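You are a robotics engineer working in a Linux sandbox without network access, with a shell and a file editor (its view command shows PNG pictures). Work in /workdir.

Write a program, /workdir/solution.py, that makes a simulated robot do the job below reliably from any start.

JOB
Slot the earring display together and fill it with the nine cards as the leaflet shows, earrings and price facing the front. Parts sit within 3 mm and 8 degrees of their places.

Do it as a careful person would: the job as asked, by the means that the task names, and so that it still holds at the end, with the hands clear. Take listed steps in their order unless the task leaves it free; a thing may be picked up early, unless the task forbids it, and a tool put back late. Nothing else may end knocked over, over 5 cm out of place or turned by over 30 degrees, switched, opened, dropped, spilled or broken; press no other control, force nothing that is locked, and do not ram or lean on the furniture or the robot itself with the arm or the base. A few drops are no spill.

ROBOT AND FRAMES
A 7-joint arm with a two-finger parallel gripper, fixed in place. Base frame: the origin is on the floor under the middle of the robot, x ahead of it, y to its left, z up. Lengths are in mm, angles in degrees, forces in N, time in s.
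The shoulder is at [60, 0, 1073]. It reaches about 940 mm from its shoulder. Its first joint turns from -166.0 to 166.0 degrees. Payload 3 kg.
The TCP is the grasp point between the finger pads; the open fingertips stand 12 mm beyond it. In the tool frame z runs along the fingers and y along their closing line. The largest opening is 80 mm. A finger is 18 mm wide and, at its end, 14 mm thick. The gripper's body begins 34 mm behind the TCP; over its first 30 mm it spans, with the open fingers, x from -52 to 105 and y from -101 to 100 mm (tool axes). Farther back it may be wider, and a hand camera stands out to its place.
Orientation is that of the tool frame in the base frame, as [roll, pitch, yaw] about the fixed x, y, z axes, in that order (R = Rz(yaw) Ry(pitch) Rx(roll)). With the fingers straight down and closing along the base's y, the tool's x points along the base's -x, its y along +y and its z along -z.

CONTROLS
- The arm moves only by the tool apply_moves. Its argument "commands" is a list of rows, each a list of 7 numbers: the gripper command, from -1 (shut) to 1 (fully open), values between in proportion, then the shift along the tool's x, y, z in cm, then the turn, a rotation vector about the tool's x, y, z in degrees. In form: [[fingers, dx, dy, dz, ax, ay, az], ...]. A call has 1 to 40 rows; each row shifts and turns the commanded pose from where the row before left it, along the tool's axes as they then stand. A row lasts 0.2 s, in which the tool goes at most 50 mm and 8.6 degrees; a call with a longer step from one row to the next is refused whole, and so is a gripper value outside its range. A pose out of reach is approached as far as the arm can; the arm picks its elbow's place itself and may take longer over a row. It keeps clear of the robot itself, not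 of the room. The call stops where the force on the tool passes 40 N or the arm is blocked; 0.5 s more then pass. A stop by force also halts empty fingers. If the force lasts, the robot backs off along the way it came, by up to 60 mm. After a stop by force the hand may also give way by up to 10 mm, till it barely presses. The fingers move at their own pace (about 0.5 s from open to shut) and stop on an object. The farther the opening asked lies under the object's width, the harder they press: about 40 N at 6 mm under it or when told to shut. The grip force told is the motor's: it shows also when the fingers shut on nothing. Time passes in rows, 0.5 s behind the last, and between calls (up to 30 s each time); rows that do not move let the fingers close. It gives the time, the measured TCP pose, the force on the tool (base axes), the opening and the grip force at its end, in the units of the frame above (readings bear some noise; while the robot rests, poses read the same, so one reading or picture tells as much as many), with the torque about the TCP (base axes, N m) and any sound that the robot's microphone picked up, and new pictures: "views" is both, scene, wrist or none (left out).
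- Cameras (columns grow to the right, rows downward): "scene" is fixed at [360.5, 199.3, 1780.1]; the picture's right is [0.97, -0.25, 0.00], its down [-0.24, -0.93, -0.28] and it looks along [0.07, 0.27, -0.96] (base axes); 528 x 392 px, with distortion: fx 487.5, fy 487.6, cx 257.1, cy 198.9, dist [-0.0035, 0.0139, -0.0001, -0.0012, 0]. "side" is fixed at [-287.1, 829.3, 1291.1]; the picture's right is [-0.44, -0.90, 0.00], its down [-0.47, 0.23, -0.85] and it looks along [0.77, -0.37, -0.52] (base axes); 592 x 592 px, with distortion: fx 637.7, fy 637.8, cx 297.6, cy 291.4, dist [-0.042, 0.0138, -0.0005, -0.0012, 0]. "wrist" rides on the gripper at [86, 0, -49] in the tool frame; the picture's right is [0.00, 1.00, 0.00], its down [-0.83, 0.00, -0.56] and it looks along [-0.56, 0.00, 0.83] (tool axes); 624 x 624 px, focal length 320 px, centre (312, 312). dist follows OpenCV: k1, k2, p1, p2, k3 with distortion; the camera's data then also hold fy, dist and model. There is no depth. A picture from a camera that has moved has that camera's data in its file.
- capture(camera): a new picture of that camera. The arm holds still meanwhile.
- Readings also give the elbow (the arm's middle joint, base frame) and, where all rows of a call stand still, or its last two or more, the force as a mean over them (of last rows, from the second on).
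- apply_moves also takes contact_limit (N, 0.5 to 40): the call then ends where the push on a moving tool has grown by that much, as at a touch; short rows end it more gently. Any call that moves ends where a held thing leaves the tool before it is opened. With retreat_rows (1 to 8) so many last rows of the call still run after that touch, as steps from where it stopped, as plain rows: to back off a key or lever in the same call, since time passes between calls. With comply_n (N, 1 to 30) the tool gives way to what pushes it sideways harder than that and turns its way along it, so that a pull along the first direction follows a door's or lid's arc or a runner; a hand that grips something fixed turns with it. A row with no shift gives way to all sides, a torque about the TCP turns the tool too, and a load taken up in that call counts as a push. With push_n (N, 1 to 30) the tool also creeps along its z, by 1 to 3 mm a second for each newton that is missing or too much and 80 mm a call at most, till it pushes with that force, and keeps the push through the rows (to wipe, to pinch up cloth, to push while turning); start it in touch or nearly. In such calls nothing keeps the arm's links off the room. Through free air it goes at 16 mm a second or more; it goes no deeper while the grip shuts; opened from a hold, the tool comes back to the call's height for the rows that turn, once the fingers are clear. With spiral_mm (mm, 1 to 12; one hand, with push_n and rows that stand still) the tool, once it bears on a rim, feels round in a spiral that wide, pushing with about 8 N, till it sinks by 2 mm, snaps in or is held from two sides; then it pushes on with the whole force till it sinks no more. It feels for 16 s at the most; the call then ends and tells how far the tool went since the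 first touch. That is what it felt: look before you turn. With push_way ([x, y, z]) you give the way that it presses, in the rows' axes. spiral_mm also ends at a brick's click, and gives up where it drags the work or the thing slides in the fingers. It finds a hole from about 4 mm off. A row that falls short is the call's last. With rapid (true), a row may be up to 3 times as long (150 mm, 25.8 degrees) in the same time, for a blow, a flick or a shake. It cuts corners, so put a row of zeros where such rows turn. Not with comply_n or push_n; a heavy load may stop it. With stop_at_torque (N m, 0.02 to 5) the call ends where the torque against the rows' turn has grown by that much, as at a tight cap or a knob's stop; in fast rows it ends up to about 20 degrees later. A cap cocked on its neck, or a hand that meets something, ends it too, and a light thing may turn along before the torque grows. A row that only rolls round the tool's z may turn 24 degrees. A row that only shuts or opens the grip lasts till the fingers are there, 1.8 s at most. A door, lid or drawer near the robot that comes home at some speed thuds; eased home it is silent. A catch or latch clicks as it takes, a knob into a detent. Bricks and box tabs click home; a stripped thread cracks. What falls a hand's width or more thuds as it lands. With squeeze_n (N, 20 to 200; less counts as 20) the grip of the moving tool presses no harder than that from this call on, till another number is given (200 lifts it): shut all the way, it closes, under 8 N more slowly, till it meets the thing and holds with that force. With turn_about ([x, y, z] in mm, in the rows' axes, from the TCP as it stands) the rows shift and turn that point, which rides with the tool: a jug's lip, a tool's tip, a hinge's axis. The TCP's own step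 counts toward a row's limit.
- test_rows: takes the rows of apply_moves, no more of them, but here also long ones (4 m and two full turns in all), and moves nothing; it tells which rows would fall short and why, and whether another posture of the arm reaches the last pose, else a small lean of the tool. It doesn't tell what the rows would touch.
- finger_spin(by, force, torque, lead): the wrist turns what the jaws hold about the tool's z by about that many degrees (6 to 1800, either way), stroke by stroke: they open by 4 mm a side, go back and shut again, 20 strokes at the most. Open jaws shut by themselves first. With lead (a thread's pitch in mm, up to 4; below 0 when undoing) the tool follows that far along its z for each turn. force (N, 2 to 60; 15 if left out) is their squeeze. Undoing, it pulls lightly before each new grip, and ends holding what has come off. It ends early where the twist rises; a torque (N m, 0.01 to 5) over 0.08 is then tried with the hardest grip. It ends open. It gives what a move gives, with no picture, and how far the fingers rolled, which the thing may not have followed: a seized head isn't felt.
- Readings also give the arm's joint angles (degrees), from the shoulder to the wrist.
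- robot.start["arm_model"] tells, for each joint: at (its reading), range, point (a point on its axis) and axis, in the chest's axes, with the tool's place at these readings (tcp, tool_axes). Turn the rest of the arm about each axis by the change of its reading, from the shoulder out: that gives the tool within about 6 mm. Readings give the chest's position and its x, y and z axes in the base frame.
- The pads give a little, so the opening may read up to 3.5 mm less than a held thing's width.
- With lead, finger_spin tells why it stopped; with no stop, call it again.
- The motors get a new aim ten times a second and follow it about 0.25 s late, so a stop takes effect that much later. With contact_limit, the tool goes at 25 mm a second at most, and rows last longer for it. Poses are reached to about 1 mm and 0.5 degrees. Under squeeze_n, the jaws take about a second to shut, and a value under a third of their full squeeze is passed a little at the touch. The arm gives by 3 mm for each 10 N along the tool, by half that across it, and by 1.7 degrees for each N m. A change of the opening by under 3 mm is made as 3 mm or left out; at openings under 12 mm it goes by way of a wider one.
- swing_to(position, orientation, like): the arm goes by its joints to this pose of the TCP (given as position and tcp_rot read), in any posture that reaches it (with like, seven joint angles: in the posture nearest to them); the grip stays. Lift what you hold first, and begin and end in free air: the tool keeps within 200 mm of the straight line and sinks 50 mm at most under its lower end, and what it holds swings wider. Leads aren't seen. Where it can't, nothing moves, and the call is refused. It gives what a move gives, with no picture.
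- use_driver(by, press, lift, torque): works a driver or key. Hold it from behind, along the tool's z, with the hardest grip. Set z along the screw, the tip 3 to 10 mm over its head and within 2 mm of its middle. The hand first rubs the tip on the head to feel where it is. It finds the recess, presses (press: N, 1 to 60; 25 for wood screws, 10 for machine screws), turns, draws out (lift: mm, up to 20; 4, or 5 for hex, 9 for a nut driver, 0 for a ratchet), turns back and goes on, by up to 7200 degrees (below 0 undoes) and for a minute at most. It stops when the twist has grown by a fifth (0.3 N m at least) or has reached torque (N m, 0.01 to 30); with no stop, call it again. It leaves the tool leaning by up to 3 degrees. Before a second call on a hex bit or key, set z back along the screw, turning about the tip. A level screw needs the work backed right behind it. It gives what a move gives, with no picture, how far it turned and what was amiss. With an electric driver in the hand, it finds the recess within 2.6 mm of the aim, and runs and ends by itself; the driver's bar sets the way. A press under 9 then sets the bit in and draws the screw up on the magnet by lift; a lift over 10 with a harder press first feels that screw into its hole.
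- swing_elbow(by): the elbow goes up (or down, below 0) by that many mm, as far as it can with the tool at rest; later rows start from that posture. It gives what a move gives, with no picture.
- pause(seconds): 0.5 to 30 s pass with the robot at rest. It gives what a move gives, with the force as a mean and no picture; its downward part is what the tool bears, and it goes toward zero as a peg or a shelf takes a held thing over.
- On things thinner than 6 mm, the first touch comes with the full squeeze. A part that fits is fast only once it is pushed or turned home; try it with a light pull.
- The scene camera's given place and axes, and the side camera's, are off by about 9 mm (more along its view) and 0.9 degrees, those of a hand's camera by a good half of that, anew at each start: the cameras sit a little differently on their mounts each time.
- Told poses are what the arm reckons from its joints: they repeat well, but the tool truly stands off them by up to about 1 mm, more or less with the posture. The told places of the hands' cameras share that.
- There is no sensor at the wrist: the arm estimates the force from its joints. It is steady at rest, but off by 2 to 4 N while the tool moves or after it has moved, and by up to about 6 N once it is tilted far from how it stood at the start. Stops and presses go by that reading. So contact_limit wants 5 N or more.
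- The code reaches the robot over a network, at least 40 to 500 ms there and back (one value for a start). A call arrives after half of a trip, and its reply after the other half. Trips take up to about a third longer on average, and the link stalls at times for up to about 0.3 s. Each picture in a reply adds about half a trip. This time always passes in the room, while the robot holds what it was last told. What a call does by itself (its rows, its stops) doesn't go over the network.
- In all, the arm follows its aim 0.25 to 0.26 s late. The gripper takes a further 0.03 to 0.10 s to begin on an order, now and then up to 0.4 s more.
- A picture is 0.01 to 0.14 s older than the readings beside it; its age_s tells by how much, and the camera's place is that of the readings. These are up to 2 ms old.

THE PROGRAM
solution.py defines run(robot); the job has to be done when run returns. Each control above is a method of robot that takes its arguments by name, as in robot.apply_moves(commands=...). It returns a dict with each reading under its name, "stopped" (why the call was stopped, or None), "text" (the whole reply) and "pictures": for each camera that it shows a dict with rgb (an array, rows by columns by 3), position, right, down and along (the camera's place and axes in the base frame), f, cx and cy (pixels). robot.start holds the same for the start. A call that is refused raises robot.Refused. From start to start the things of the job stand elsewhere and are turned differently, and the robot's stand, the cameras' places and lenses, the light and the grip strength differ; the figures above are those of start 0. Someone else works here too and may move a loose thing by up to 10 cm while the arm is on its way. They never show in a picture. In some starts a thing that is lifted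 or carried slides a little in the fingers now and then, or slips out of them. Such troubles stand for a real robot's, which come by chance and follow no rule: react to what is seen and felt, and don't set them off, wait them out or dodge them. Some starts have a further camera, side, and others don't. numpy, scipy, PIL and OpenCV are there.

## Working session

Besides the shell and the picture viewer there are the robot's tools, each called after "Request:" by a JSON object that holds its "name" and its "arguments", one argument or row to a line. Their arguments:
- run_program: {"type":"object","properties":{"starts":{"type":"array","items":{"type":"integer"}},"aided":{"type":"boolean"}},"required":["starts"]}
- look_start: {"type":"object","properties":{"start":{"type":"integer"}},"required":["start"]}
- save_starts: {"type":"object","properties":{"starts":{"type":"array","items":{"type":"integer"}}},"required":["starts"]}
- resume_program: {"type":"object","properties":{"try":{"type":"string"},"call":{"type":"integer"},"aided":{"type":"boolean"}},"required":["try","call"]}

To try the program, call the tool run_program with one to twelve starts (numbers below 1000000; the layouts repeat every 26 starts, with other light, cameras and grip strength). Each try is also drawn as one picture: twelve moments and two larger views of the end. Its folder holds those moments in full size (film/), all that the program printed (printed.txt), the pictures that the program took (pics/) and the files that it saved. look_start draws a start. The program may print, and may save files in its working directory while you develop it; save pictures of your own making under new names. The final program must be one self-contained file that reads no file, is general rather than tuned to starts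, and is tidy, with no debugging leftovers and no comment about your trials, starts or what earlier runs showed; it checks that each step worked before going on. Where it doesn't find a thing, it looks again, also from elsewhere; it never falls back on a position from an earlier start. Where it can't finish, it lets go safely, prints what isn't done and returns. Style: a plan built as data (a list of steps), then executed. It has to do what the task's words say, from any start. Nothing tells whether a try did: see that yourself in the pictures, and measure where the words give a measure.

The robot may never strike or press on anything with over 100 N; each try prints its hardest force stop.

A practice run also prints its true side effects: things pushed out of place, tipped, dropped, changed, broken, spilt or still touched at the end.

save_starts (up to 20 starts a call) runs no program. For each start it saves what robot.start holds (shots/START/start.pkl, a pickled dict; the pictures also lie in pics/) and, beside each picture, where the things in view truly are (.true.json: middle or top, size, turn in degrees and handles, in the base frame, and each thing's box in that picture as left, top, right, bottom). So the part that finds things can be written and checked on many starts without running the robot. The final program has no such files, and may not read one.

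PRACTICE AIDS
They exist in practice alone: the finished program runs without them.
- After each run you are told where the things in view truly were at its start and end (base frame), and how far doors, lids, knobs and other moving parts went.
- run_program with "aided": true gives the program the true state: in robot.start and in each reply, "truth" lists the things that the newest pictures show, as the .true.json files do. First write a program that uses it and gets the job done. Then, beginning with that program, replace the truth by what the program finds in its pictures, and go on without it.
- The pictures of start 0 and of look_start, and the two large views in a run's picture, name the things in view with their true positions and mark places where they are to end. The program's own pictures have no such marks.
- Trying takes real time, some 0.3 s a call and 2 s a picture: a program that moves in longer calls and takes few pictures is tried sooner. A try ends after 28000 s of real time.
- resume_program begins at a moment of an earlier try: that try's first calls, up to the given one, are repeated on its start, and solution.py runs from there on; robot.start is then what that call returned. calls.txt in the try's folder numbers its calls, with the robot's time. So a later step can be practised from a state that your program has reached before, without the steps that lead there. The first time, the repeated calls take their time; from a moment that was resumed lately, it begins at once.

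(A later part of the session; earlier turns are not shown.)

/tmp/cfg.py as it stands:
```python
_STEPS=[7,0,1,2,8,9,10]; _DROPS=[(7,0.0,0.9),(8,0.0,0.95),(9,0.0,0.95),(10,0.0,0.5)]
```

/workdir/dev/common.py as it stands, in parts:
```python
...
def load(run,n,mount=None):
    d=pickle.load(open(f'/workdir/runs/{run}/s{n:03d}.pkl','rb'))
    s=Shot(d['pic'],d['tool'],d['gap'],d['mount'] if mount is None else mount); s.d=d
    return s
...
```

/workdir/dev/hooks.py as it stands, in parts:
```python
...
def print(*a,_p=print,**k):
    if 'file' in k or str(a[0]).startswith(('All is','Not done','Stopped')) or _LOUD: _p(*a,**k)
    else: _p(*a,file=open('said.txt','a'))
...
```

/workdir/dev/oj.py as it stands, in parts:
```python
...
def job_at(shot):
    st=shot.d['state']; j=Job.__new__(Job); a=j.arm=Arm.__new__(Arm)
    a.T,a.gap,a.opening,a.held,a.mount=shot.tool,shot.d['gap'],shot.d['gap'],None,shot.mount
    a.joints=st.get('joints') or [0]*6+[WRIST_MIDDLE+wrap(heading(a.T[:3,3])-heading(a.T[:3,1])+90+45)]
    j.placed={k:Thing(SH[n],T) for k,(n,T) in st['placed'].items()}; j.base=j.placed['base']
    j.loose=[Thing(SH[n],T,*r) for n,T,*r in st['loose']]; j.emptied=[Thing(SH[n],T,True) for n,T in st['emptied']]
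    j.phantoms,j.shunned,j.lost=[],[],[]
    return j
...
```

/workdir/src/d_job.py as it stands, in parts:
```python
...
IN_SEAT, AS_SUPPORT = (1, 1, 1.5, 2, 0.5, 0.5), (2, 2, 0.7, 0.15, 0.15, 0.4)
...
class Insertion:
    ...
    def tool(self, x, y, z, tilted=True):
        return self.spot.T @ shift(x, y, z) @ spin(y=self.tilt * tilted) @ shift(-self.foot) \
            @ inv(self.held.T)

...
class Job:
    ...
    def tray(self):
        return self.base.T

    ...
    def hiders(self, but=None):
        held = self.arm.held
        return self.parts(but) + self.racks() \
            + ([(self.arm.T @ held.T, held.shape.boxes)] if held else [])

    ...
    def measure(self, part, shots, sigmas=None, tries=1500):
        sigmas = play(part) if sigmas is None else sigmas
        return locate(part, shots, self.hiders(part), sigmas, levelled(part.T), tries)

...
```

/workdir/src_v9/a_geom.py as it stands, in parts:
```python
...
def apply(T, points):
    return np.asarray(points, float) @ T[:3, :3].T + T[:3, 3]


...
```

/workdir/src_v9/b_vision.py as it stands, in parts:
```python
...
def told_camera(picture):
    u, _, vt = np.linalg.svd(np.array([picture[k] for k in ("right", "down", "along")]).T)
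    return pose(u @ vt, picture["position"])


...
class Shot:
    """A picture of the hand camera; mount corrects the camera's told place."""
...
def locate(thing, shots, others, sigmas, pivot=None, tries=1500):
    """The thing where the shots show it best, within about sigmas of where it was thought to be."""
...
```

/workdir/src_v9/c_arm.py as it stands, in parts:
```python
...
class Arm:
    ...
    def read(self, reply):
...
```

View /workdir/runs/053_start52/film.png

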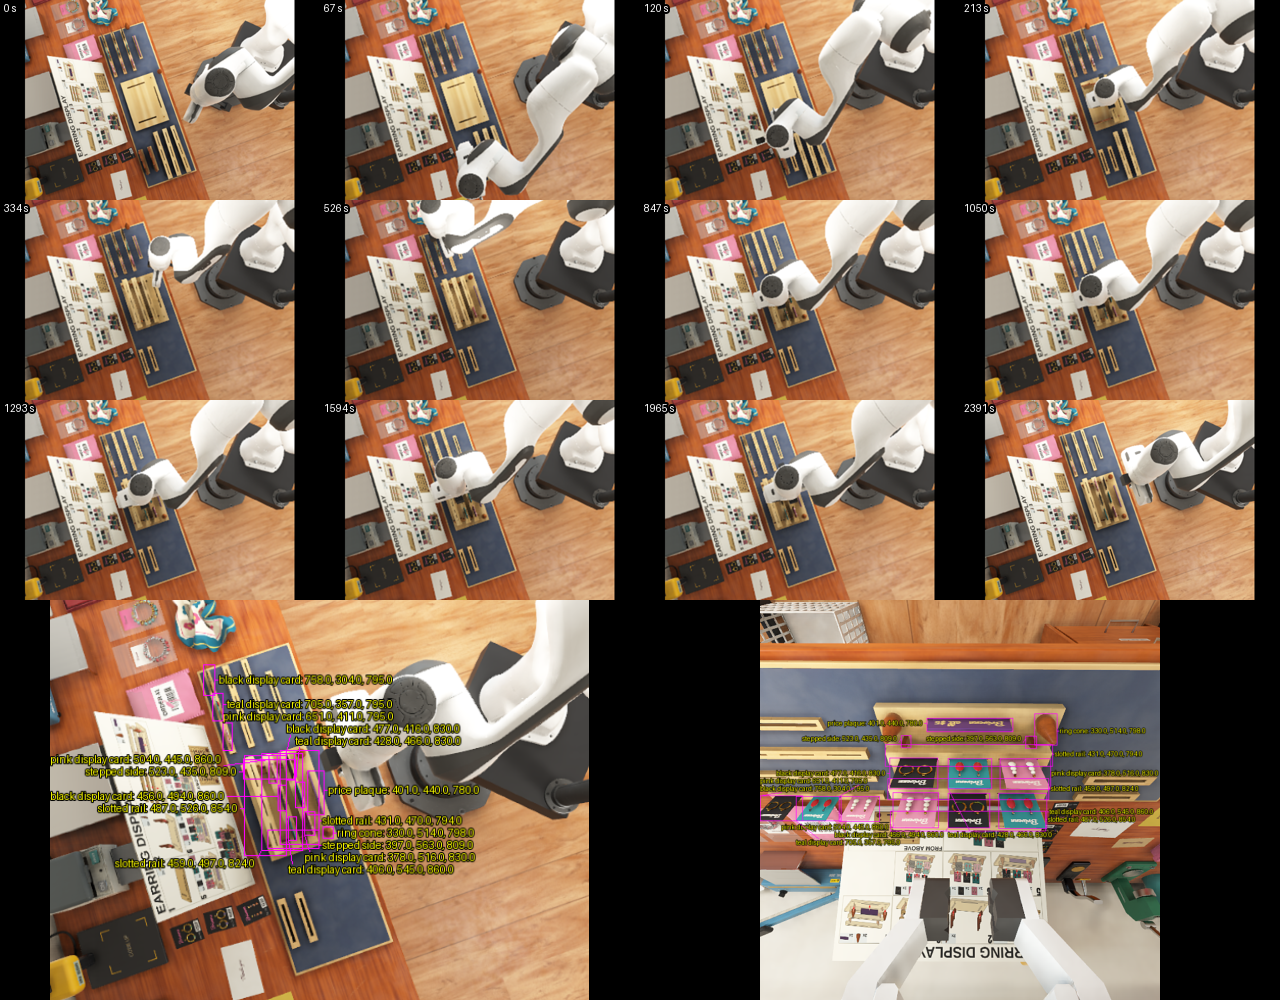

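```bash
cd /workdir && echo 'ATTEMPTS=1' > /tmp/cfg.py && ./build.sh /tmp/cfg.py && cat src/b_vision.py | sed -n 1,300p
```

```text
# ---------------------------------------------------------------- seeing

def told_camera(picture):
    u, _, vt = np.linalg.svd(np.array([picture[k] for k in ("right", "down", "along")]).T)
    return pose(u @ vt, picture["position"])


def first_hit(eye, rays, solids, margin=0.0):
    """After how many of its lengths each ray meets one of the solids, grown by margin."""
    first = np.full(len(rays), np.inf)
    for T, boxes in solids:
        start, ray = apply(inv(T), eye), rays @ T[:3, :3]
        ray = np.where(np.abs(ray) < 1e-9, 1e-9, ray)[:, None]
        a, b = (boxes[:, 0] - margin - start) / ray, (boxes[:, 1] + margin - start) / ray
        near, far = np.minimum(a, b).max(2), np.maximum(a, b).min(2)
        first = np.minimum(first, np.where((near < far) & (far > 0), near, np.inf).min(1))
    return first


def facing(sight, n1, n2):
    """Which edge points show, by their faces, and which of them lie on the outline."""
    sight = sight / norm(sight, axis=-1, keepdims=True)
    a, b = (sight * n1).sum(-1), (sight * n2).sum(-1)
    outline, bend = (a > 0) != (b > 0), (n1 * n2).sum(-1)
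    return outline | (np.minimum(a, b) > 0.08) & ((bend < 0.4) | (bend > 0.9999)), outline


def edge_maps(soft):
    """For eight directions: how clear an edge runs that way near each pixel (0 to 1).

    Steps of colour count by how far they stand out of the picture's grain and shading. The
    matrix that scales them so is given too.
    """
    image = np.log(cv2.GaussianBlur(soft, (0, 0), 0.65) + 25)
    gx, gy = (cv2.Sobel(image, cv2.CV_32F, *d) / 4 for d in ((1, 0), (0, 1)))
    grain = np.concatenate([g[::3, ::3].reshape(-1, 3) for g in (gx, gy)])
    for _ in range(6):
        scale = np.linalg.cholesky(inv(grain.T @ grain / len(grain) + 4e-6 * np.eye(3)))
        grain = grain[norm(grain @ scale, axis=1) < 3.5]
    gx, gy = gx @ scale, gy @ scale
    xx, yy, xy = (gx * gx).sum(2), (gy * gy).sum(2), (gx * gy).sum(2)
    strength, way = np.sqrt(np.hypot(xx - yy, 2 * xy)), np.arctan2(2 * xy, xx - yy) / 2
    here, across = np.indices(way.shape)[::-1], np.array([np.cos(way), np.sin(way)])
    ridge = np.all([strength >= cv2.remap(strength, *np.float32(here + k * across),
                                          cv2.INTER_LINEAR) for k in (-1, 1)], 0)
    clear = ridge * np.clip((strength - 2.2) / 4, 0, 1)
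    maps = [np.float32(clear * np.clip(-np.cos(2 * way - k * np.pi / 4) * 2.5 - 1.3, 0, 1))
            for k in range(8)]
    return np.array([cv2.GaussianBlur(cv2.dilate(m, np.ones((3, 3))), (0, 0), 0.8)
                     for m in maps]), scale


class Shot:
    """A picture of the hand camera; mount corrects the camera's told place."""

    def __init__(self, picture, tool, gap, mount):
        self.rgb, self.f = picture["rgb"], picture["f"]
        self.centre = np.array([picture["cx"], picture["cy"]]) - 0.5
        self.size = np.array(self.rgb.shape[1::-1])
        self.told, self.tool, self.mount = told_camera(picture), tool, mount
        self.fingers = (tool, finger_boxes(gap))
        self.soft = cv2.GaussianBlur(self.rgb.astype(np.float32), (0, 0), 0.7)
        self.edges, self.scale = edge_maps(self.soft)
        self.cache = {}

    @property
    def camera(self):
        return self.told @ self.mount

    def project(self, points, camera=None):
        camera = self.camera if camera is None else camera
        q = (points - camera[:3, 3]) @ camera[:3, :3]
        return q[..., :2] / np.maximum(q[..., 2:], 1.0) * self.f + self.centre

    def inside(self, pixels, border=4):
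        return ((pixels > border) & (pixels < self.size - 1 - border)).all(-1)

    def lookup(self, image, pixels, *layer):
        x, y = np.moveaxis(np.clip(np.rint(pixels), 0, self.size - 1).astype(int), -1, 0)
        return image[(*layer, y, x)]

    def mask(self, colour):
        if colour not in self.cache:
            self.cache[colour] = colour_mask(self.rgb, colour)
        return self.cache[colour]

    def open_to_view(self, thing, points, others):
        eye = self.camera[:3, 3]
        rack = [thing.rack] if thing.racked else []
        seen = self.inside(self.project(points))
        seen &= first_hit(eye, points - eye, [self.fingers] + others + rack, 1.2) > 1
        return seen & (thing.shape.convex or first_hit(eye, points - eye, [thing.solid], -0.75) > 1)

    def pixels(self, poses, local):
        """Where the points show, for each of many poses."""
        view = np.float32(inv(self.camera) @ poses)
        q = view[:, :3] @ np.float32(np.c_[local, np.ones(len(local))].T)
        return (q[:, :2] / np.maximum(q[:, 2:], 1.0)).transpose(0, 2, 1) * self.f + self.centre

    def colour_share(self, colour, spots, poses):
        """For poses that lie close together: how many of the spots in view have the colour."""
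        sight = (inv(typical(poses)) @ self.camera)[0, :3, 3] - spots[:, 0]
        shown = (sight * spots[:, 1]).sum(1) > 0.1 * norm(sight, axis=1)
        pixels = self.pixels(poses, spots[shown, 0])
        inside = self.inside(pixels)
        return (self.lookup(self.mask(colour), pixels) & inside).sum(1) / \
            np.maximum(inside.sum(1), 2.5)

    def edge_share(self, samples, poses, close=True):
        """For each pose, how much of the edges in view the picture shows.

        Of poses that lie close together, one tells for all which edges those are.
        """
        usual = typical(poses) if close else poses
        shown, outline = facing((inv(usual) @ self.camera)[:, None, :3, 3] - samples[0], *samples[2:])
        local, along = samples[:2, shown.any(0)]
        weight = (shown * (0.4 + 0.6 * outline))[:, shown.any(0)]
        way = self.pixels(usual, local + 0.5 * along) - self.pixels(usual, local)
        layer = np.rint(np.arctan2(way[..., 1], way[..., 0]) / (np.pi / 8)).astype(int) % 8
        pixels = self.pixels(poses, local)
        return (self.lookup(self.edges, pixels, layer) * self.inside(pixels) * weight).sum(1) / \
            np.maximum(weight.sum(1), 1)

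    def depth_map(self, solids):
        pixels = grid(*(np.arange(1, n, 3) for n in self.size))
        rays = np.c_[(pixels - self.centre) / self.f, np.ones(len(pixels))] @ self.camera[:3, :3].T
        depth = first_hit(self.camera[:3, 3], rays, solids, 0.5).reshape((self.size + 1) // 3).T
        return cv2.resize(np.float32(depth), tuple(self.size), interpolation=cv2.INTER_NEAREST)

    def votes(self, colour, points, alike, unlike):
        """0 to 1: how much speaks for a thing of this colour at each point.

        The colour counts for less in front of known solids that are alike, and where it may
        just be shade on the mat.
        """
        alike, unlike = self.depth_map(alike), self.depth_map([self.fingers] + unlike)
        shown = np.float32(self.mask(colour) * (1 - 0.7 * self.mask("mat")))
        votes = 0.15 + np.where(alike < unlike, 0.65, 0.85) * cv2.GaussianBlur(shown, (0, 0), 1)
        pixels, depth = self.project(points), apply(inv(self.camera), points)[:, 2]
        seen = self.inside(pixels) & (depth < self.lookup(np.minimum(alike, unlike), pixels) + 3)
        return np.where(seen, self.lookup(votes, pixels), 0.62)

    def match(self, thing, others, reach):
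        """Looks across the thing's edges for the picture's own, up to reach pixels away.

        Gives the edge points in the thing's frame, the pixels found, the directions across,
        which were found, and which lie on the outline.
        """
        shape = thing.shape
        local, along, n1, n2 = shape.samples(np.clip(shape.radius / 25, 1.5, 3.0))
        R = thing.T[:3, :3].T
        points = apply(thing.T, local)
        shown, outline = facing(self.camera[:3, 3] - points, n1 @ R, n2 @ R)
        shown[shown] = self.open_to_view(thing, points[shown], others)
        local, points, along = local[shown], points[shown], along[shown] @ R
        if not len(local):
            return local, np.zeros((0, 2)), np.zeros((0, 2)), shown[shown], shown[shown]
        pixels = self.project(points)
        way = self.project(points + 0.1 * along) - pixels
        way /= norm(way, axis=1, keepdims=True) + 1e-9
        across = way[:, ::-1] * (-1, 1)
        t = span(reach + 1, 0.5)
        line = pixels[:, None] + t[:, None] * across[:, None]
        profile = sum(cv2.remap(self.soft, (line + k * way[:, None]).astype(np.float32), None,
                                cv2.INTER_LINEAR, borderMode=cv2.BORDER_REPLICATE)
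                      for k in (-1, 0, 1)) / 3
        profile = profile / (profile.mean(1, keepdims=True) + 25) @ self.scale
        slope, t = norm(profile[:, 2:] - profile[:, :-2], axis=2), t[2:-2]
        a, b, c = slope[:, :-2], slope[:, 1:-1], slope[:, 2:]
        peaks = np.where((b >= a) & (b >= c), np.log1p(b) * np.exp(-(t / reach) ** 2 * 0.7), 0)
        i, k = np.arange(len(b)), peaks.argmax(1)
        a, b, c = a[i, k], b[i, k], c[i, k]
        found = (peaks[i, k] > 0) & (b > 1.5)
        offset = t[k] + 0.25 * (a - c) / np.minimum(a - 2 * b + c, -1e-6)
        return local, pixels + np.where(found, offset, 0)[:, None] * across, across, found, \
            outline[shown]


def solve(residuals, start, sigmas, softness):
    """Robust least squares for parameters that lie within about sigmas of zero."""
    x, sigmas = np.array(start, float), np.asarray(sigmas, float)
    for _ in range(4):
        r = residuals(x)
        J = np.array([(residuals(x + 0.01 * e) - r) / 0.01 for e in np.eye(len(x))]).T
        w = 1 / (1 + (r / softness) ** 2) / (4 * softness ** 2)
        x -= np.linalg.solve(J.T @ (J * w[:, None]) + np.diag(sigmas ** -2),
                             J.T @ (w * r) + x / sigmas ** 2)
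    return x


def fit(thing, shots, others, sigmas, pivot, reaches=(5, 4, 2.5, 2), firsts=None, mount_sigmas=()):
    """The thing, moved so that its edges meet those in the shots, and rated.

    It shifts along and turns about the pivot's axes, each by about sigmas. firsts holds, for
    each shot, where to look for the edges at first. With mount_sigmas the correction of the
    camera's mount is fitted too and left in the shots.
    """
    rest, mount = inv(pivot) @ thing.T, shots[0].mount
    x = np.zeros(6 + len(mount_sigmas))
    result = replace(thing)
    for reach in reaches:
        matches = [shot.match(guess, others, reach)
                   for shot, guess in zip(shots, firsts or [result] * len(shots))]

        def residuals(x):
            T = pivot @ twist(x) @ rest
            fix = mount @ twist(x[6:]) if len(x) > 6 else mount
            return np.concatenate([
                ((shot.project(apply(T, local), shot.told @ fix) - pixels) * across).sum(1)[found]
                for shot, (local, pixels, across, found, _) in zip(shots, matches)])

        for softness in (30, 5, 1) if firsts else (max(0.45, reach / 4),):
            x = solve(residuals, x, [*sigmas, *mount_sigmas], softness)
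        result.T, firsts = pivot @ twist(x) @ rest, None
        for shot in shots if len(x) > 6 else ():
            shot.mount = mount @ twist(x[6:])
    result.quality, result.surprise = rate(result, shots, others), norm(x[:6] / sigmas)
    return result


def locate(thing, shots, others, sigmas, pivot=None, tries=1500):
    """The thing where the shots show it best, within about sigmas of where it was thought to be."""
    shape, pivot = thing.shape, thing.T if pivot is None else pivot
    samples = shape.samples(max(3.0, shape.radius / 12))
    views = [(shot, samples[:, shot.open_to_view(thing, apply(thing.T, samples[0]), others)])
             for shot in shots]
    random, kept = np.random.default_rng(0), np.zeros((1, 6))
    for size in (1.3, 0.5, 0.2):
        moves = kept[random.integers(len(kept), size=tries)] + random.normal(0, size, (tries, 6))
        moves = np.concatenate([kept, moves])
        poses = pivot @ twists(moves * sigmas) @ inv(pivot) @ thing.T
        score = np.mean([shot.edge_share(shown, poses)
                         * (0.5 + 0.5 * shot.colour_share(shape.colour, shape.spots, poses))
                         for shot, shown in views], 0) - 0.01 * norm(moves, axis=1)
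        best = np.argsort(-score)
        kept = moves[best[:40]]
    guesses = [thing.T, *islice(distinct(poses[best], shape, 1.0), 8)]
    return max((fit(thing, shots, others, sigmas, pivot, (3, 2.5, 2, 2),
                    firsts=[replace(thing, T=T)] * len(shots)) for T in guesses),
               key=lambda t: t.quality - 0.015 * t.surprise)


def rate(thing, shots, others):
    """0 to 1: how much of its outline and of its colour the shots show where it should be."""
    hits, colours = [], []
    for shot in shots:
        local, pixels, across, found, outline = shot.match(thing, others, 2.5)
        near = np.abs(((shot.project(apply(thing.T, local)) - pixels) * across).sum(1)) < 1.2
        layer = np.rint(np.arctan2(across[:, 0], -across[:, 1]) / (np.pi / 8)).astype(int) % 8
        strong = np.clip(shot.lookup(shot.edges, pixels, layer) * 3, 0, 1)
        hits += list((found * near * strong)[outline])
        points = apply(thing.T, thing.shape.spots[:, 0])
        sight = shot.camera[:3, 3] - points
        shown = (sight * (thing.shape.spots[:, 1] @ thing.T[:3, :3].T)).sum(1) > \
            0.15 * norm(sight, axis=1)
        shown &= shot.open_to_view(thing, points, others)
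        colours += list(shot.lookup(shot.mask(thing.shape.colour), shot.project(points))[shown])
    if len(hits) < 12:
        return 0.0
    return float(np.mean(hits) * min(1, (sum(colours) + 0.5) / (0.8 * len(colours) + 0.5)))


def marked(thing, shots, others):
    """Above 0 if the shots show the thing's marks, below 0 if they show a blank in their place."""
    points, normal = thing.shape.marks
    points, evidence = apply(thing.T, points), 0.0
    for shot in shots:
        shown = shot.open_to_view(thing, points, others)
        if between(shot.camera[:3, 3] - points.mean(0), thing.T[:3, :3] @ normal) < 72 \
                and shown.mean() > 0.5:
            green = np.log(shot.lookup(shot.soft, shot.project(points[shown]))[:, 1] + 10)
            evidence += min(np.ptp(np.percentile(green, (10, 90))) - 0.15, 0.15)
    return evidence


def right_way_round(thing, shots, others, expected):
    """The flip of the thing that its marks bear out, or else the one nearest to the expected."""
    def merit(flipped):
        return marked(flipped, shots, others) + 0.015 * np.trace(expected[:3, :3].T @ flipped.T[:3, :3])

    flips = [replace(thing, T=thing.T @ flip) for flip in thing.shape.flips]
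    return max(flips, key=merit) if thing.shape.marks else thing


def hunt(shape, shots, alike, unlike, region, cell=2.0):
    """Likely poses, best first, of a part that may lie any way about the region's origin.

    The shots vote on where in space its colour is. Many guesses then climb toward filling that
    room, and at last toward the pictures' edges too.
    """
    random = np.random.default_rng(0)
    axes = span(140, cell), span(140, cell), np.arange(-14, 180, cell)
    cells, corner = apply(region, grid(*axes)), region @ shift(*(a[0] for a in axes))
    sharp = np.prod([shot.votes(shape.colour, cells, alike, unlike) for shot in shots], 0)
    sharp = np.pad(sharp.reshape([len(a) for a in axes])[1:-1, 1:-1, 1:-1], 1)
    soft = gaussian_filter(sharp, 1.5)
    samples = random.permutation(shape.samples(3.0), axis=1)[:, :80]
    edge, _, n1, n2 = samples
```

Request:
{"name": "run_program", "arguments": {
  "starts": [52],
  "aided": true
}}

```text
start 52: the program ran to its end; ended at 975 s after 534 calls; force stops 0; side effects: none; picture: runs/054_start52/film.png
truly, at the start (base frame, mm): stepped side middle [288.0, 720.0, 805.0], turned -135.0 degrees; stepped side middle [320.0, 752.0, 805.0], turned -135.0 degrees; slotted rail middle [192.0, 619.0, 769.0], turned -44.0 degrees; pink display card middle [582.0, 343.0, 795.0], turned -45.0 degrees; teal display card middle [636.0, 290.0, 795.0], turned -45.0 degrees; black display card middle [689.0, 236.0, 795.0], turned -45.0 degrees; slotted rail middle [223.0, 651.0, 769.0], turned -46.0 degrees; teal display card middle [671.0, 325.0, 795.0], turned -45.0 degrees; black display card middle [725.0, 271.0, 795.0], turned -45.0 degrees; pink display card middle [618.0,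 378.0, 795.0], turned -45.0 degrees; slotted rail middle [255.0, 682.0, 769.0], turned -45.0 degrees; black display card middle [760.0, 307.0, 795.0], turned -45.0 degrees; pink display card middle [653.0, 414.0, 795.0], turned -45.0 degrees; teal display card middle [707.0, 360.0, 795.0], turned -45.0 degrees; price plaque middle [603.0, 257.0, 776.0], turned -45.0 degrees; ring cone middle [448.0, 322.0, 784.0], turned 126.0 degrees
truly, at the end (base frame, mm): stepped side middle [395.0, 563.0, 809.0], turned -45.0 degrees; stepped side middle [521.0, 435.0, 809.0], turned -45.0 degrees; slotted rail middle [429.0, 470.0, 794.0], turned -45.0 degrees; pink display card middle [376.0, 517.0, 830.0], turned -45.0 degrees; teal display card middle [425.0, 467.0, 830.0], turned -45.0 degrees; black display card middle [475.0, 417.0, 830.0], turned -45.0 degrees; slotted rail middle [457.0, 498.0, 824.0], turned -45.0 degrees; teal display card middle [404.0, 544.0, 860.0], turned -45.0 degrees; black display card middle [454.0, 494.0, 860.0], turned -45.0 degrees; pink display card middle [502.0, 445.0, 860.0], turned -45.0 degrees; slotted rail middle [486.0, 526.0, 854.0], turned -45.0 degrees; black display card middle [434.0, 572.0, 890.0], turned -45.0 degrees; pink display card middle [482.0, 524.0, 890.0], turned -45.0 degrees; teal display card middle [532.0, 473.0, 890.0], turned -45.0 degrees; price plaque middle [398.0, 441.0, 780.0], turned -45.0 degrees; ring cone middle [328.0, 515.0, 798.0], turned 156.0 degrees
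All is in place.
```

```bash
cd /workdir; ./lg.sh '054*'; ./lg.sh '054*' 'black card of the middle' | cut -c1-1800; grep -h ' check ' runs/054*/log.txt | cut -d' ' -f4- | tr '\n' ';'; echo; grep -h ' review ' runs/054*/log.txt | cut -d' ' -f4- | tr '\n' ';'
```

```text
## 054_start52
right cone [s50 c186] hand z0.3 q0.39/0.39 | in 1 home 1 look 2
black top [s120 c495] review black card of the t 0.6 q0.00 | in 1 home 1 look 3
ins 11111111111111111 homes 11111111111111111 All is in place.
## 054_start52
[s99 c402] == black card of the middle row grasp (0.0 -0.0 67.5) (-0.0 0.0 -1.0) 2.99 17 0 [s101 c406] look (350.2 45.5 -0.6) (2.4 -0.0 -0.5) 0.98 grip 0.80 (-0.6 -0.5 0.4) (0.5 1.5 2.5) [s102 c417] in hand (0.1 0.8 0.1) (0.2 0.1 0.1) 0.92 0.92 [s103 c419] in hand (0.1 0.1 0.1) (-0.1 0.1 0.2) 0.97 0.97 track (-0.0 0.0 -0.0) (0.0 0.0 0.0) 1.00 support (-0.1 0.4 0.3) (-0.0 -0.0 0.1) 0.95 in (0.0 0.0) (-0.0 -0.7 3.9) home 0 1.06 (0.4 -0.3 -1.8) track (0.4 0.0 -0.1) (0.0 -0.0 0.0) 0.00 [s106 c437] look (1.4 13.6 64.6) (5.3 -0.0 -0.2) 0.96 check 1.49 5.31 0.96
0.54 0.20 0.90;0.75 0.38 0.92;0.48 0.58 0.98;1.02 0.68 1.00;0.61 0.41 1.00;0.79 0.22 0.92;0.62 0.25 0.90;0.49 0.29 1.00;1.12 5.01 1.00;1.14 5.27 0.99;1.36 5.20 0.99;0.99 5.38 1.00;1.80 5.11 0.98;1.49 5.31 0.96;1.26 4.79 0.98;1.21 4.99 0.97;1.56 4.95 0.94;1.18 5.73 0.94;
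left side (-89.6 15.5 50.2) (0.7 0.2) 1.00;right side (89.9 15.4 50.3) (0.5 0.2) 1.00;front rail (0.6 -26.1 35.3) (0.6 0.1) 0.98;middle rail (0.7 13.3 65.1) (0.9 0.7) 0.99;top rail (0.9 53.7 95.0) (0.7 0.1) 1.00;left cone (-102.2 -66.2 38.3) (1.0 0.6) 0.94;right cone (102.3 -65.2 37.8) (0.7 0.8) 0.96;plaque (-0.3 -67.8 20.4) (0.4 0.3) 1.00;pink card of the front row (-69.6 -28.3 70.8) (1.3 0.5) 1.00;teal card of the front row (0.2 -28.0 70.1) (1.0 0.3) 1.00;black card of the front row (70.4 -28.3 70.6) (0.3 0.2) 0.90;pink card of the middle row (70.0 11.0 100.7) (0.4 0.1) 1.00;teal card of the middle row (-69.6 11.6 100.0) (0.4 0.4) 0.98;black card of the middle row (1.4 10.8 100.5) (0.1 0.2) 1.00;pink card of the top row (-0.0 51.7 130.1) (0.4 0.9) 1.00;teal card of the top row (70.4 51.1 130.0) (0.2 0.3) 1.00;black card of the top row (-68.5 51.9 130.2) (0.6 0.7) 0.00;
```

```bash
cd /workdir && cat runs/053_start52/pics/003_wrist.json | head -c 600; echo; sed -n '395,470p' runs/053_start52/calls.txt | cut -c1-70 | awk '{printf "%s | ", $0} END{print ""}' | cut -c1-1500; cat dev/oj.py; cat dev/v.py
```

```text
{"position": [381.7, 410.2, 1088.7], "right": [-0.7073, 0.7069, -0.0037], "down": [0.5827, 0.5859, 0.5632], "along": [0.4003, 0.3962, -0.8263], "f": 319.8, "cx": 312.0, "cy": 312.0, "age_s": 0.022}
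395 735.0 s capture | 396 741.3 s apply_moves | 397 741.5 s capture | 398 746.1 s apply_moves | 399 746.3 s capture | 400 748.6 s apply_moves | 401 749.5 s apply_moves | 402 750.4 s apply_moves | 403 752.1 s apply_moves | 404 753.2 s apply_moves | 405 754.7 s apply_moves | 406 754.9 s capture | 407 760.2 s apply_moves | 408 760.4 s capture | 409 763.2 s apply_moves | 410 764.7 s apply_moves | 411 765.6 s apply_moves | 412 766.5 s apply_moves | 413 767.4 s apply_moves | 414 768.3 s apply_moves | 415 770.2 s apply_moves | 416 771.5 s apply_moves | 417 773.4 s apply_moves | 418 775.1 s apply_moves | 419 776.6 s apply_moves | 420 777.9 s apply_moves | 421 778.1 s capture | 422 783.2 s apply_moves | 423 783.4 s capture | 424 787.9 s apply_moves | 425 788.0 s capture | 426 794.5 s apply_moves | 427 794.7 s capture | 428 798.1 s apply_moves | 429 798.3 s capture | 430 803.7 s apply_moves | 431 803.9 s capture | 432 811.4 s apply_moves | 433 812.2 s apply_moves | 434 813.1 s apply_moves | 435 814.8 s apply_moves | 436 815.9 s apply_moves | 437 817.8 s apply_moves | 438 818.0 s capture | 439 820.6 s apply_moves | 440 820.8 s capture | 441 823.1 s apply_moves | 442 824.6 s apply_moves | 443 825.5 s apply_moves | 444 826.4 s apply_moves | 445 827.2 s apply_moves | 446 828.1 s apply_moves | 447 829.1 s apply_moves | 448 831.2 s apply_moves | 449 832.4 s apply_moves | 450 833.4 s apply_moves | 451 834.5 s apply_moves | 452 835.4 s apply_moves | 453 836.3 s apply_moves | 454 837.2 s apply_
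exec(open('/workdir/dev/common.py').read())
exec(open('/workdir/src/c_arm.py').read()+open('/workdir/src/d_job.py').read())
def note(*a): print(*a)
def job_at(shot):
    st=shot.d['state']; j=Job.__new__(Job); a=j.arm=Arm.__new__(Arm)
    a.T,a.gap,a.opening,a.held,a.mount=shot.tool,shot.d['gap'],shot.d['gap'],None,shot.mount
    a.joints=st.get('joints') or [0]*6+[WRIST_MIDDLE+wrap(heading(a.T[:3,3])-heading(a.T[:3,1])+90+45)]
    j.placed={k:Thing(SH[n],T) for k,(n,T) in st['placed'].items()}; j.base=j.placed['base']
    j.loose=[Thing(SH[n],T,*r) for n,T,*r in st['loose']]; j.emptied=[Thing(SH[n],T,True) for n,T in st['emptied']]
    j.phantoms,j.shunned,j.lost=[],[],[]
    return j
STEP={s.name:s for s in PLAN}
def tell(j,part,step):
    j.loose=[t for t in j.loose if t.shape is not part.shape or t.racked]+[part]; t0=time.time()
    try: p,g,s=j.choose(part.shape,j.seat(step))
    except Mishap as e: print('  ',e); return
    B=inv(j.tray)
    if p is not part: print('   other part')
    elif g is None: print('   push',(B@s[0])[:3,3],(B@s[-1])[:3,3],'%.1fs'%(time.time()-t0))
    else: print('   grasp',inv(g.held)[:3,3],g.T[:3,2],'lean %.0f open %.0f'%(lean(p.T@g.T),g.opening),'->',(B@s.T)[:3,3],(B@s.T)[:3,2],s.depth,'%.1fs'%(time.time()-t0))
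exec(open('/workdir/dev/common.py').read())
# usage: v.py run cols scale radius n:name ...
run=sys.argv[1]; cols,scale,rad=map(int,sys.argv[2:5]); ims=[]
for a in sys.argv[5:]:
    n,_,name=a.partition(':'); s=load(run,int(n)); T=things_of(s)
    if name=='-': ims.append(overlay(s,[],scale=scale)); continue
    if not name: ims.append(overlay(s,T,scale=scale)); continue
    t=things_of(s)[-1] if name=='held' else nearest(s,name)
    ims.append(overlay(s,[t],[o.solid for o in T if norm(o.T-t.T)>1e-6],scale,(t.middle,rad)))
sheet(ims,cols)
```

```bash
cd /workdir && cat dev/common.py | cut -c1-200; cat > /tmp/r53.py <<'E'
exec(open('/workdir/dev/oj.py').read())
import json,glob
from PIL import Image
ref=load('054_start52',106); rel=inv(ref.tool)@ref.told
def shot(n,gap=17):
    p=f'/workdir/runs/053_start52/pics/{n:03d}_wrist'; d=json.load(open(p+'.json')); d['rgb']=np.array(Image.open(p+'.png').convert('RGB'))
    return Shot(d,told_camera(d)@inv(rel),gap,ref.mount)
j=job_at(ref); T0=j.tray.copy()
ns=sorted(int(p.split('/')[-1][:3]) if p.split('/')[-1][3]=='_' else int(p.split('/')[-1][:4]) for p in glob.glob('/workdir/runs/053_start52/pics/*_wrist.png'))
print([n for n in ns if 360<n<480])
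rail=j.placed['middle rail']
for n in [n for n in ns if 360<n<480]:
    s=shot(n)
    b=locate(j.base,[s],j.hiders(j.base),AS_SUPPORT); r=j.measure(rail,[s],AS_SUPPORT)
    print(n,np.round(apply(inv(T0),s.tool[:3,3])),'base',np.round((inv(T0)@b.T)[:3,3],1),round(b.quality,2),'rail',np.round((inv(T0)@r.T)[:3,3],1),round(r.quality,2))
E
python3 /tmp/r53.py
```

```text
import sys,pickle,time,glob,os
_src=''.join(open('/workdir/src/'+f).read() for f in ('a_geom.py','b_vision.py'))
exec(_src)
np.set_printoptions(precision=2,suppress=True,linewidth=160)
def load(run,n,mount=None):
    d=pickle.load(open(f'/workdir/runs/{run}/s{n:03d}.pkl','rb'))
    s=Shot(d['pic'],d['tool'],d['gap'],d['mount'] if mount is None else mount); s.d=d
    return s
def overlay(shot,things,others=None,scale=2,crop=None,colour=(0,255,0),pts=True):
    im=cv2.resize(shot.rgb,None,fx=scale,fy=scale,interpolation=cv2.INTER_CUBIC)
    for t in things:
        oth=[o.solid for o in things if o is not t] if others is None else others
        local,pix,across,found,outline=shot.match(t,oth,2.5)
        if not len(local): continue
        p=shot.project(apply(t.T,local))
        for q,f,m in zip(p,found,pix):
            ok=f and norm(q-m)<1.2
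            cv2.circle(im,tuple(np.rint(((q+.5)*scale-.5)*16).astype(int)),max(12,scale*6),colour if ok else (255,0,0),-1,cv2.LINE_AA,4)
    if crop is not None:
        c=shot.project(np.array(crop[0],float)); r=crop[1]
        x0,y0=np.clip(np.rint(c-r),0,624-2*r).astype(int)
        im=im[y0*scale:(y0+2*r)*scale,x0*scale:(x0+2*r)*scale]
    return np.ascontiguousarray(im[::-1,::-1])
def sheet(ims,cols,out='/workdir/v1.png'):
    from PIL import Image
    ims=list(ims)
    while len(ims)%cols: ims.append(ims[0]*0)
    Image.fromarray(np.vstack([np.hstack(ims[i:i+cols]) for i in range(0,len(ims),cols)])).save(out)
def recal(run):
    f=f'/workdir/runs/{run}/cal2.pkl'
    if os.path.exists(f): return pickle.load(open(f,'rb'))
    D,_=pickle.load(open(f'/workdir/runs/{run}/cal.pkl','rb'))
    shots=[load(run,n,np.eye(4)) for n in range(1,7)]
    D=shift(*D[:3,3])@spin(z=heading(D[:3,0]))
    firsts=[]
    for s in shots:
        ranked=rank(BASE,[s],[spin(z=heading(D[:3,0])+a) for a in span(1.5,1.5)],apply(D,grid(span(21,3),span(21,3),span(21,3))))
        fits=[fit(Thing(BASE,T),[s],[],(10,10,10,1.5,1.5,3),reaches=(8,6,4,2.5,2)) for T in islice(distinct(ranked,BASE,4),3)]
        firsts.append(max(fits,key=lambda t:t.quality))
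    base=fit(Thing(BASE,D),shots,[],(10,10,10,1,1,3),reaches=(2.5,3,2,2),mount_sigmas=(5,5,5,.6,.6,.6),firsts=firsts)
    pickle.dump((base.T,shots[0].mount),open(f,'wb'))
    return base.T,shots[0].mount
SH={s.name:s for s in (BASE,SIDE,RAIL,CONE,PLAQUE,*CARDS.values())}
def things_of(s):
    st=s.d['state']
    T=[Thing(SH[n],T,*r) for n,T,*r in st['loose']]+[Thing(SH[n],T) for n,T in st['placed'].values()]
    if st['held']: T.append(Thing(SH[st['held'][0]],s.tool@st['held'][1]))
    return T
def nearest(s,name,p=None):
    p=s.tool[:3,3] if p is None else p
    return min((t for t in things_of(s) if name in t.shape.name),key=lambda t:norm(t.middle-p))
[366, 369, 371, 373, 375, 381, 383, 398, 400, 402, 404, 406, 413, 415, 437, 439, 441, 443, 445, 452, 454, 468, 470, 472, 474, 476, 479]
366 [ 71. -25. 126.] base [0.2 0.6 0.3] 1.0 rail [ 0.6 14.1 55.6] 0.98
369 [ 72. -25. 176.] base [0.1 0.6 0. ] 1.0 rail [ 0.  13.5 55.7] 0.89
371 [ 71. -74. 154.] base [ 0.2  0.6 -0. ] 1.0 rail [ 0.4 13.9 55.5] 0.97
373 [201.  44. 141.] base [0.1 0.8 0.1] 1.0 rail [ 0.9 14.1 55.9] 1.0
375 [200.  -8. 115.] base [0.5 0.9 0.4] 0.94 rail [ 1.6 14.4 56. ] 1.0
381 [199.  39.  97.] base [0.3 0.5 0.1] 0.94 rail [ 1.3 14.4 55.8] 0.92
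383 [ 70.  16. 162.] base [0.2 0.3 0. ] 1.0 rail [ 0.5 13.8 55.8] 0.48
398 [ 69.  14. 155.] base [0.2 0.4 0.2] 1.0 rail [ 0.7 13.9 55.7] 0.99
400 [ 70.  15. 207.] base [0.  0.3 0.1] 1.0 rail [ 0.3 13.4 55.5] 0.94
402 [ 70. -35. 183.] base [ 0.3  0.1 -0. ] 1.0 rail [ 0.8 13.2 55.8] 1.0
404 [277.  44. 140.] base [0.3 0.6 0. ] 1.0 rail [ 0.6 13.9 55.8] 0.0
406 [275.  -8. 114.] base [ 0.   0.4 -0.1] 1.0 rail [ 2.5 13.5 55.9] 1.0
413 [275.  39.  96.] base [-0.1 -0.1  0. ] 0.71 rail [ 1.7 13.9 55.6] 0.94
415 [-69.  15. 162.] base [-0.  -0.2  0. ] 1.0 rail [ 1.3 13.4 55.7] 0.99
437 [-70.  14. 160.] base [ 0.  -0.3  0. ] 0.0 rail [ 0.8 13.3 55.8] 0.86
439 [-68.  15. 206.] base [-0.4 -0.2  0.1] 1.0 rail [-0.1 13.4 55.2] 0.93
441 [-68. -36. 183.] base [ 0.  -0.5  0. ] 1.0 rail [ 1.1 13.1 55.6] 1.0
443 [352.  43. 141.] base [0. 0. 0.] 0.0 rail [ 0.6 13.9 55.8] 0.0
445 [351.  -9. 115.] base [ 0.  -0.  -0.1] 1.0 rail [ 2.1 13.4 55.5] 1.0
452 [351.  38.  97.] base [-0.9 -0.   0.3] 0.0 rail [ 1.4 13.5 55.5] 1.0
454 [  1.  13. 161.] base [-0.1 -0.4  0. ] 1.0 rail [ 0.6 13.3 55.9] 0.72
468 [  1.  14. 156.] base [-0.2 -0.5  0.1] 0.91 rail [ 1.7 13.4 55.8] 0.77
470 [  6.  14. 205.] base [-0.1 -0.6  0.1] 1.0 rail [ 0.6 13.  54.8] 0.93
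472 [  5. -36. 184.] base [-0.1 -0.5  0. ] 1.0 rail [ 1.4 13.1 55.5] 0.99
474 [  2.  11. 204.] base [-0.2 -0.5  0.2] 1.0 rail [ 0.5 13.2 55. ] 0.98
476 [  1.  11. 205.] base [-0.  -0.7  0.3] 1.0 rail [ 0.5 12.9 55.3] 0.95
479 [  2.  11. 205.] base [ 0.  -0.6  0. ] 1.0 rail [ 0.8 13.1 55.2] 0.97
```

```bash
cd /workdir && grep -h 'not reached' runs/052_start7/log.txt | awk 'NR<=3 || NR==8 || NR==9 || NR==10 || NR==14 || NR%25==0' | cut -c1-170; grep -h '^c3[0-9][0-9] \|^c4[0-9][0-9] ' runs/052_start7/replies.txt | grep -i 'short\|reach' | head -3 | cut -c1-700; python3 - <<'E'
import pickle,glob
for p in sorted(glob.glob('/workdir/shots/*/start.pkl'))[:1]:
    d=pickle.load(open(p,'rb')); print([(j['at'],j['range']) for j in d['arm_model']['joints']] if 'joints' in d['arm_model'] else d['arm_model'])
E
grep -h 'not reached' runs/0[2-5]*/log.txt | wc -l;  grep -l 'not reached' runs/0[2-5]*/log.txt | tr '\n' ' '
```

```text
[s99 c303] not reached (-0.0 -50.0 190.0) 15.00 157.54 (23.1 30.0 20.9 104.6 -149.9 -32.6 -38.7)
[s100 c305] not reached (-290.0 -20.0 230.0) 0.00 64.38 (16.8 33.3 31.8 101.7 -162.6 -33.1 -30.2)
[s101 c308] not reached (250.0 -30.0 220.0) 0.00 188.34 (16.4 33.3 32.1 102.1 -162.6 -32.7 -31.1)
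[s106 c322] not reached (-95.6 -72.9 161.2) 30.00 270.31 (47.3 28.7 4.8 99.8 -162.9 -32.5 -7.1)
[s107 c324] not reached (34.3 -70.4 170.0) 0.00 243.36 (39.4 29.7 12.2 101.0 -162.6 -32.9 -24.4)
[s108 c326] not reached (34.3 -70.4 170.0) 0.00 243.36 (39.6 29.5 12.2 101.3 -163.2 -32.7 -24.9)
[s112 c334] not reached (35.4 -44.0 151.7) 0.00 219.71 (37.9 30.5 13.4 102.9 -164.8 -32.8 -44.8)
[s123 c357] not reached (-69.5 -27.7 175.1) 0.00 177.34 (45.6 31.4 6.5 101.4 -164.8 -32.9 -54.9)
[s147 c407] not reached (82.0 -48.0 147.2) 30.00 173.95 (56.8 30.4 -4.2 102.7 -163.1 -33.0 -82.3)
[s171 c457] not reached (-9.8 -18.0 137.7) 30.00 106.27 (67.7 31.4 -17.2 101.7 -164.1 -32.7 -72.5)
[s194 c507] not reached (-0.0 -50.0 190.0) 15.00 157.29 (65.2 31.6 -15.8 100.8 -162.1 -32.6 -61.0)
[s218 c565] not reached (-46.1 -41.2 171.6) 15.00 235.62 (48.6 31.6 1.2 98.1 -161.9 -32.9 -39.8)
[s242 c615] not reached (4.9 -23.3 164.2) 15.00 137.84 (50.7 32.5 0.5 99.4 -164.1 -32.4 -65.3)
[s265 c671] not reached (250.0 -30.0 220.0) 0.00 188.54 (9.0 36.1 30.6 100.1 -164.8 -33.0 -69.8)
[s290 c730] not reached (45.7 -1.6 161.1) 30.00 129.24 (85.3 31.2 -30.6 99.9 -162.7 -33.0 5.5)
[s315 c786] not reached (74.5 -171.0 259.5) 0.00 321.90 (51.4 27.2 -2.8 102.2 -164.0 -32.9 -34.9)
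[s340 c836] not reached (267.2 54.6 142.1) 0.00 113.43 (48.1 29.2 -5.5 100.9 -163.1 -32.7 -45.7)
[s365 c890] not reached (250.0 -30.0 220.0) 0.00 188.50 (54.4 28.6 -5.8 101.2 -161.3 -32.9 -48.9)
[s391 c947] not reached (21.7 -149.7 253.7) 0.00 296.82 (64.2 30.3 -12.8 99.1 -161.5 -32.8 -24.9)
[s416 c1001] not reached (0.5 -27.8 175.1) 0.00 195.07 (87.2 32.0 -33.0 99.2 -162.7 -33.0 9.0)
[s442 c1059] not reached (312.2 54.1 164.2) 15.00 84.53 (55.3 32.3 -7.0 96.3 -163.8 -33.1 -29.6)
[s468 c1115] not reached (265.1 -21.3 154.8) 30.00 154.26 (68.9 29.4 -22.5 100.9 -163.5 -32.4 -4.5)
[s494 c1172] not reached (237.3 -22.7 139.0) 15.00 228.55 (52.7 36.0 -18.1 92.6 -163.6 -32.9 -7.4)
[s519 c1228] not reached (212.7 -24.4 203.0) 0.00 193.11 (42.7 29.4 5.0 99.3 -163.8 -32.7 -45.2)
[s546 c1288] not reached (0.5 -27.8 175.1) 0.00 195.21 (66.3 28.8 -12.6 98.7 -163.7 -32.4 -19.0)
[s571 c1341] not reached (-340.0 -40.0 200.0) 0.00 56.55 (25.7 35.3 2.2 94.2 -163.9 -32.7 -35.2)
[s594 c1394] not reached (250.0 -30.0 220.0) 0.00 188.26 (32.9 30.3 0.7 100.8 -163.4 -32.7 -57.3)
[s619 c1448] not reached (367.1 -82.5 164.2) 15.00 213.65 (45.7 27.8 -11.4 105.2 -163.1 -32.5 -32.2)
[s644 c1511] not reached (210.8 33.3 136.9) 15.00 90.96 (49.0 31.6 -8.7 96.9 -163.2 -33.0 -23.2)
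[s669 c1564] not reached (63.4 -124.4 201.2) 15.00 240.49 (46.3 24.5 -5.2 107.9 -164.8 -32.8 -40.5)
[s694 c1618] not reached (330.0 -20.0 190.0) 0.00 163.02 (40.1 34.0 -0.8 95.7 -163.8 -32.9 -41.4)
[s720 c1676] not reached (232.8 18.1 126.2) 30.00 111.76 (72.6 39.1 -37.3 96.0 -163.8 -32.5 18.7)
[s746 c1740] not reached (70.5 16.1 164.2) 15.00 105.21 (51.4 28.5 -6.1 101.2 -163.5 -32.7 -28.7)
[s770 c1794] not reached (234.1 -78.4 128.5) 36.18 233.64 (78.9 42.7 -48.6 99.2 -163.7 -32.6 30.1)
[s796 c1852] not reached (336.2 40.8 137.6) 0.00 108.91 (41.5 31.2 -9.1 98.2 -163.6 -32.9 -34.0)
[s821 c1908] not reached (71.6 -157.0 119.9) 30.00 264.77 (49.2 24.3 -9.3 110.9 -164.7 -32.5 -38.7)
c301 t: 796.4 | position: [386.2, 450.8, 917.7] | tcp_rot: [-147.9, 0.0, -44.0] | wrist_force: [0.5, 1.3, -0.4] | ft_torque: [0.05, -0.15, -0.06] | finger_gap: 41.8 | grasp_force: 0.0 | joint angles: [89.1, 23.5, -45.4, 119.6, -125.9, -17.2, 46.3] | elbow: [121.0, 178.0, 1339.9] | out of reach, approached as far as the arm can: row 1 | chest position: [-0.2, 0.1, 1072.8] | chest axes: [[1.0, 0.0, 0.0], [0.0, 1.0, 0.0], [0.0, 0.0, 1.0]]
c302 t: 800.0 | position: [383.9, 457.6, 923.0] | tcp_rot: [-153.7, -3.2, 7.7] | wrist_force: [0.7, 0.9, -1.2] | ft_torque: [0.03, -0.05, 0.01] | finger_gap: 41.8 | grasp_force: 0.1 | joint angles: [28.5, 30.1, 20.7, 101.3, -163.8, -32.6, 24.1] | elbow: [244.2, 133.0, 1307.7] | out of reach, approached as far as the arm can: row 14 (row 14: joint 5, 6 at its end (1 is at the shoulder); short by 2.0 mm and 5.0 degrees) | joints allow a turn about the tool's z of: [100.0, -230.0] | chest position: [-0.2, 0.1, 1072.8] | chest axes: [[1.0, -0.0001, 0.0], [0.0001, 1.0, 0.0], [0.0, 0.0, 1.0]]
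c305 t: 805.6 | position: [382.4, 455.3, 926.1] | tcp_rot: [-158.2, -22.9, 54.0] | wrist_force: [1.1, 1.5, 1.1] | ft_torque: [-0.01, 0.08, 0.0] | finger_gap: 41.8 | grasp_force: 0.1 | joint angles: [16.8, 33.3, 31.8, 101.7, -162.6, -33.1, -30.2] | elbow: [270.0, 109.0, 1298.2] | out of reach, approached as far as the arm can: row 3 (row 3: joint 5, 6 at its end (1 is at the shoulder); short by 7.0 mm and 4.0 degrees) | joints allow a turn about the tool's z of: [150.0, -180.0] | chest position: [-0.2, 0.1, 1072.8] | chest axes: [[1.0, 0.0, 0.0], [0.0, 1.0, 0.0], [0.0, 0.0, 1.0]]
{'at': [37.8, -15.88, 0.27, 143.1, 0.1, 52.79, 37.98], 'range': [[-164.0, 164.0], [-99.0, 99.0], [-164.0, 164.0], [6.0, 174.0], [-164.0, 164.0], [-33.0, 179.0], [-209.0, 119.0]], 'point': [[60.0, 0.0, 0.0], [60.0, 0.0, 0.0], [-8.3, -53.0, 303.9], [54.2, -4.0, 326.5], [334.3, 215.1, 159.9], [334.3, 215.1, 159.9], [403.6, 269.3, 52.9]], 'axis': [[0.0, 0.0, 1.0], [-0.6129, 0.7901, 0.0], [-0.2161, -0.1677, 0.9619], [-0.6166, 0.7873, -0.0013], [0.6274, 0.4903, -0.605], [-0.6157, 0.788, 0.0001], [-0.0003, -0.0001, -1.0]], 'slides': [False, False, False, False, False, False, False], 'tcp': [403.6, 269.2, -47.1], 'tool_axes': [[-1.0, -0.0004, 0.0003], [-0.0004, 1.0, -0.0001], [-0.0003, -0.0001, -1.0]]}
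740
runs/051_start12/log.txt runs/052_start7/log.txt 
```

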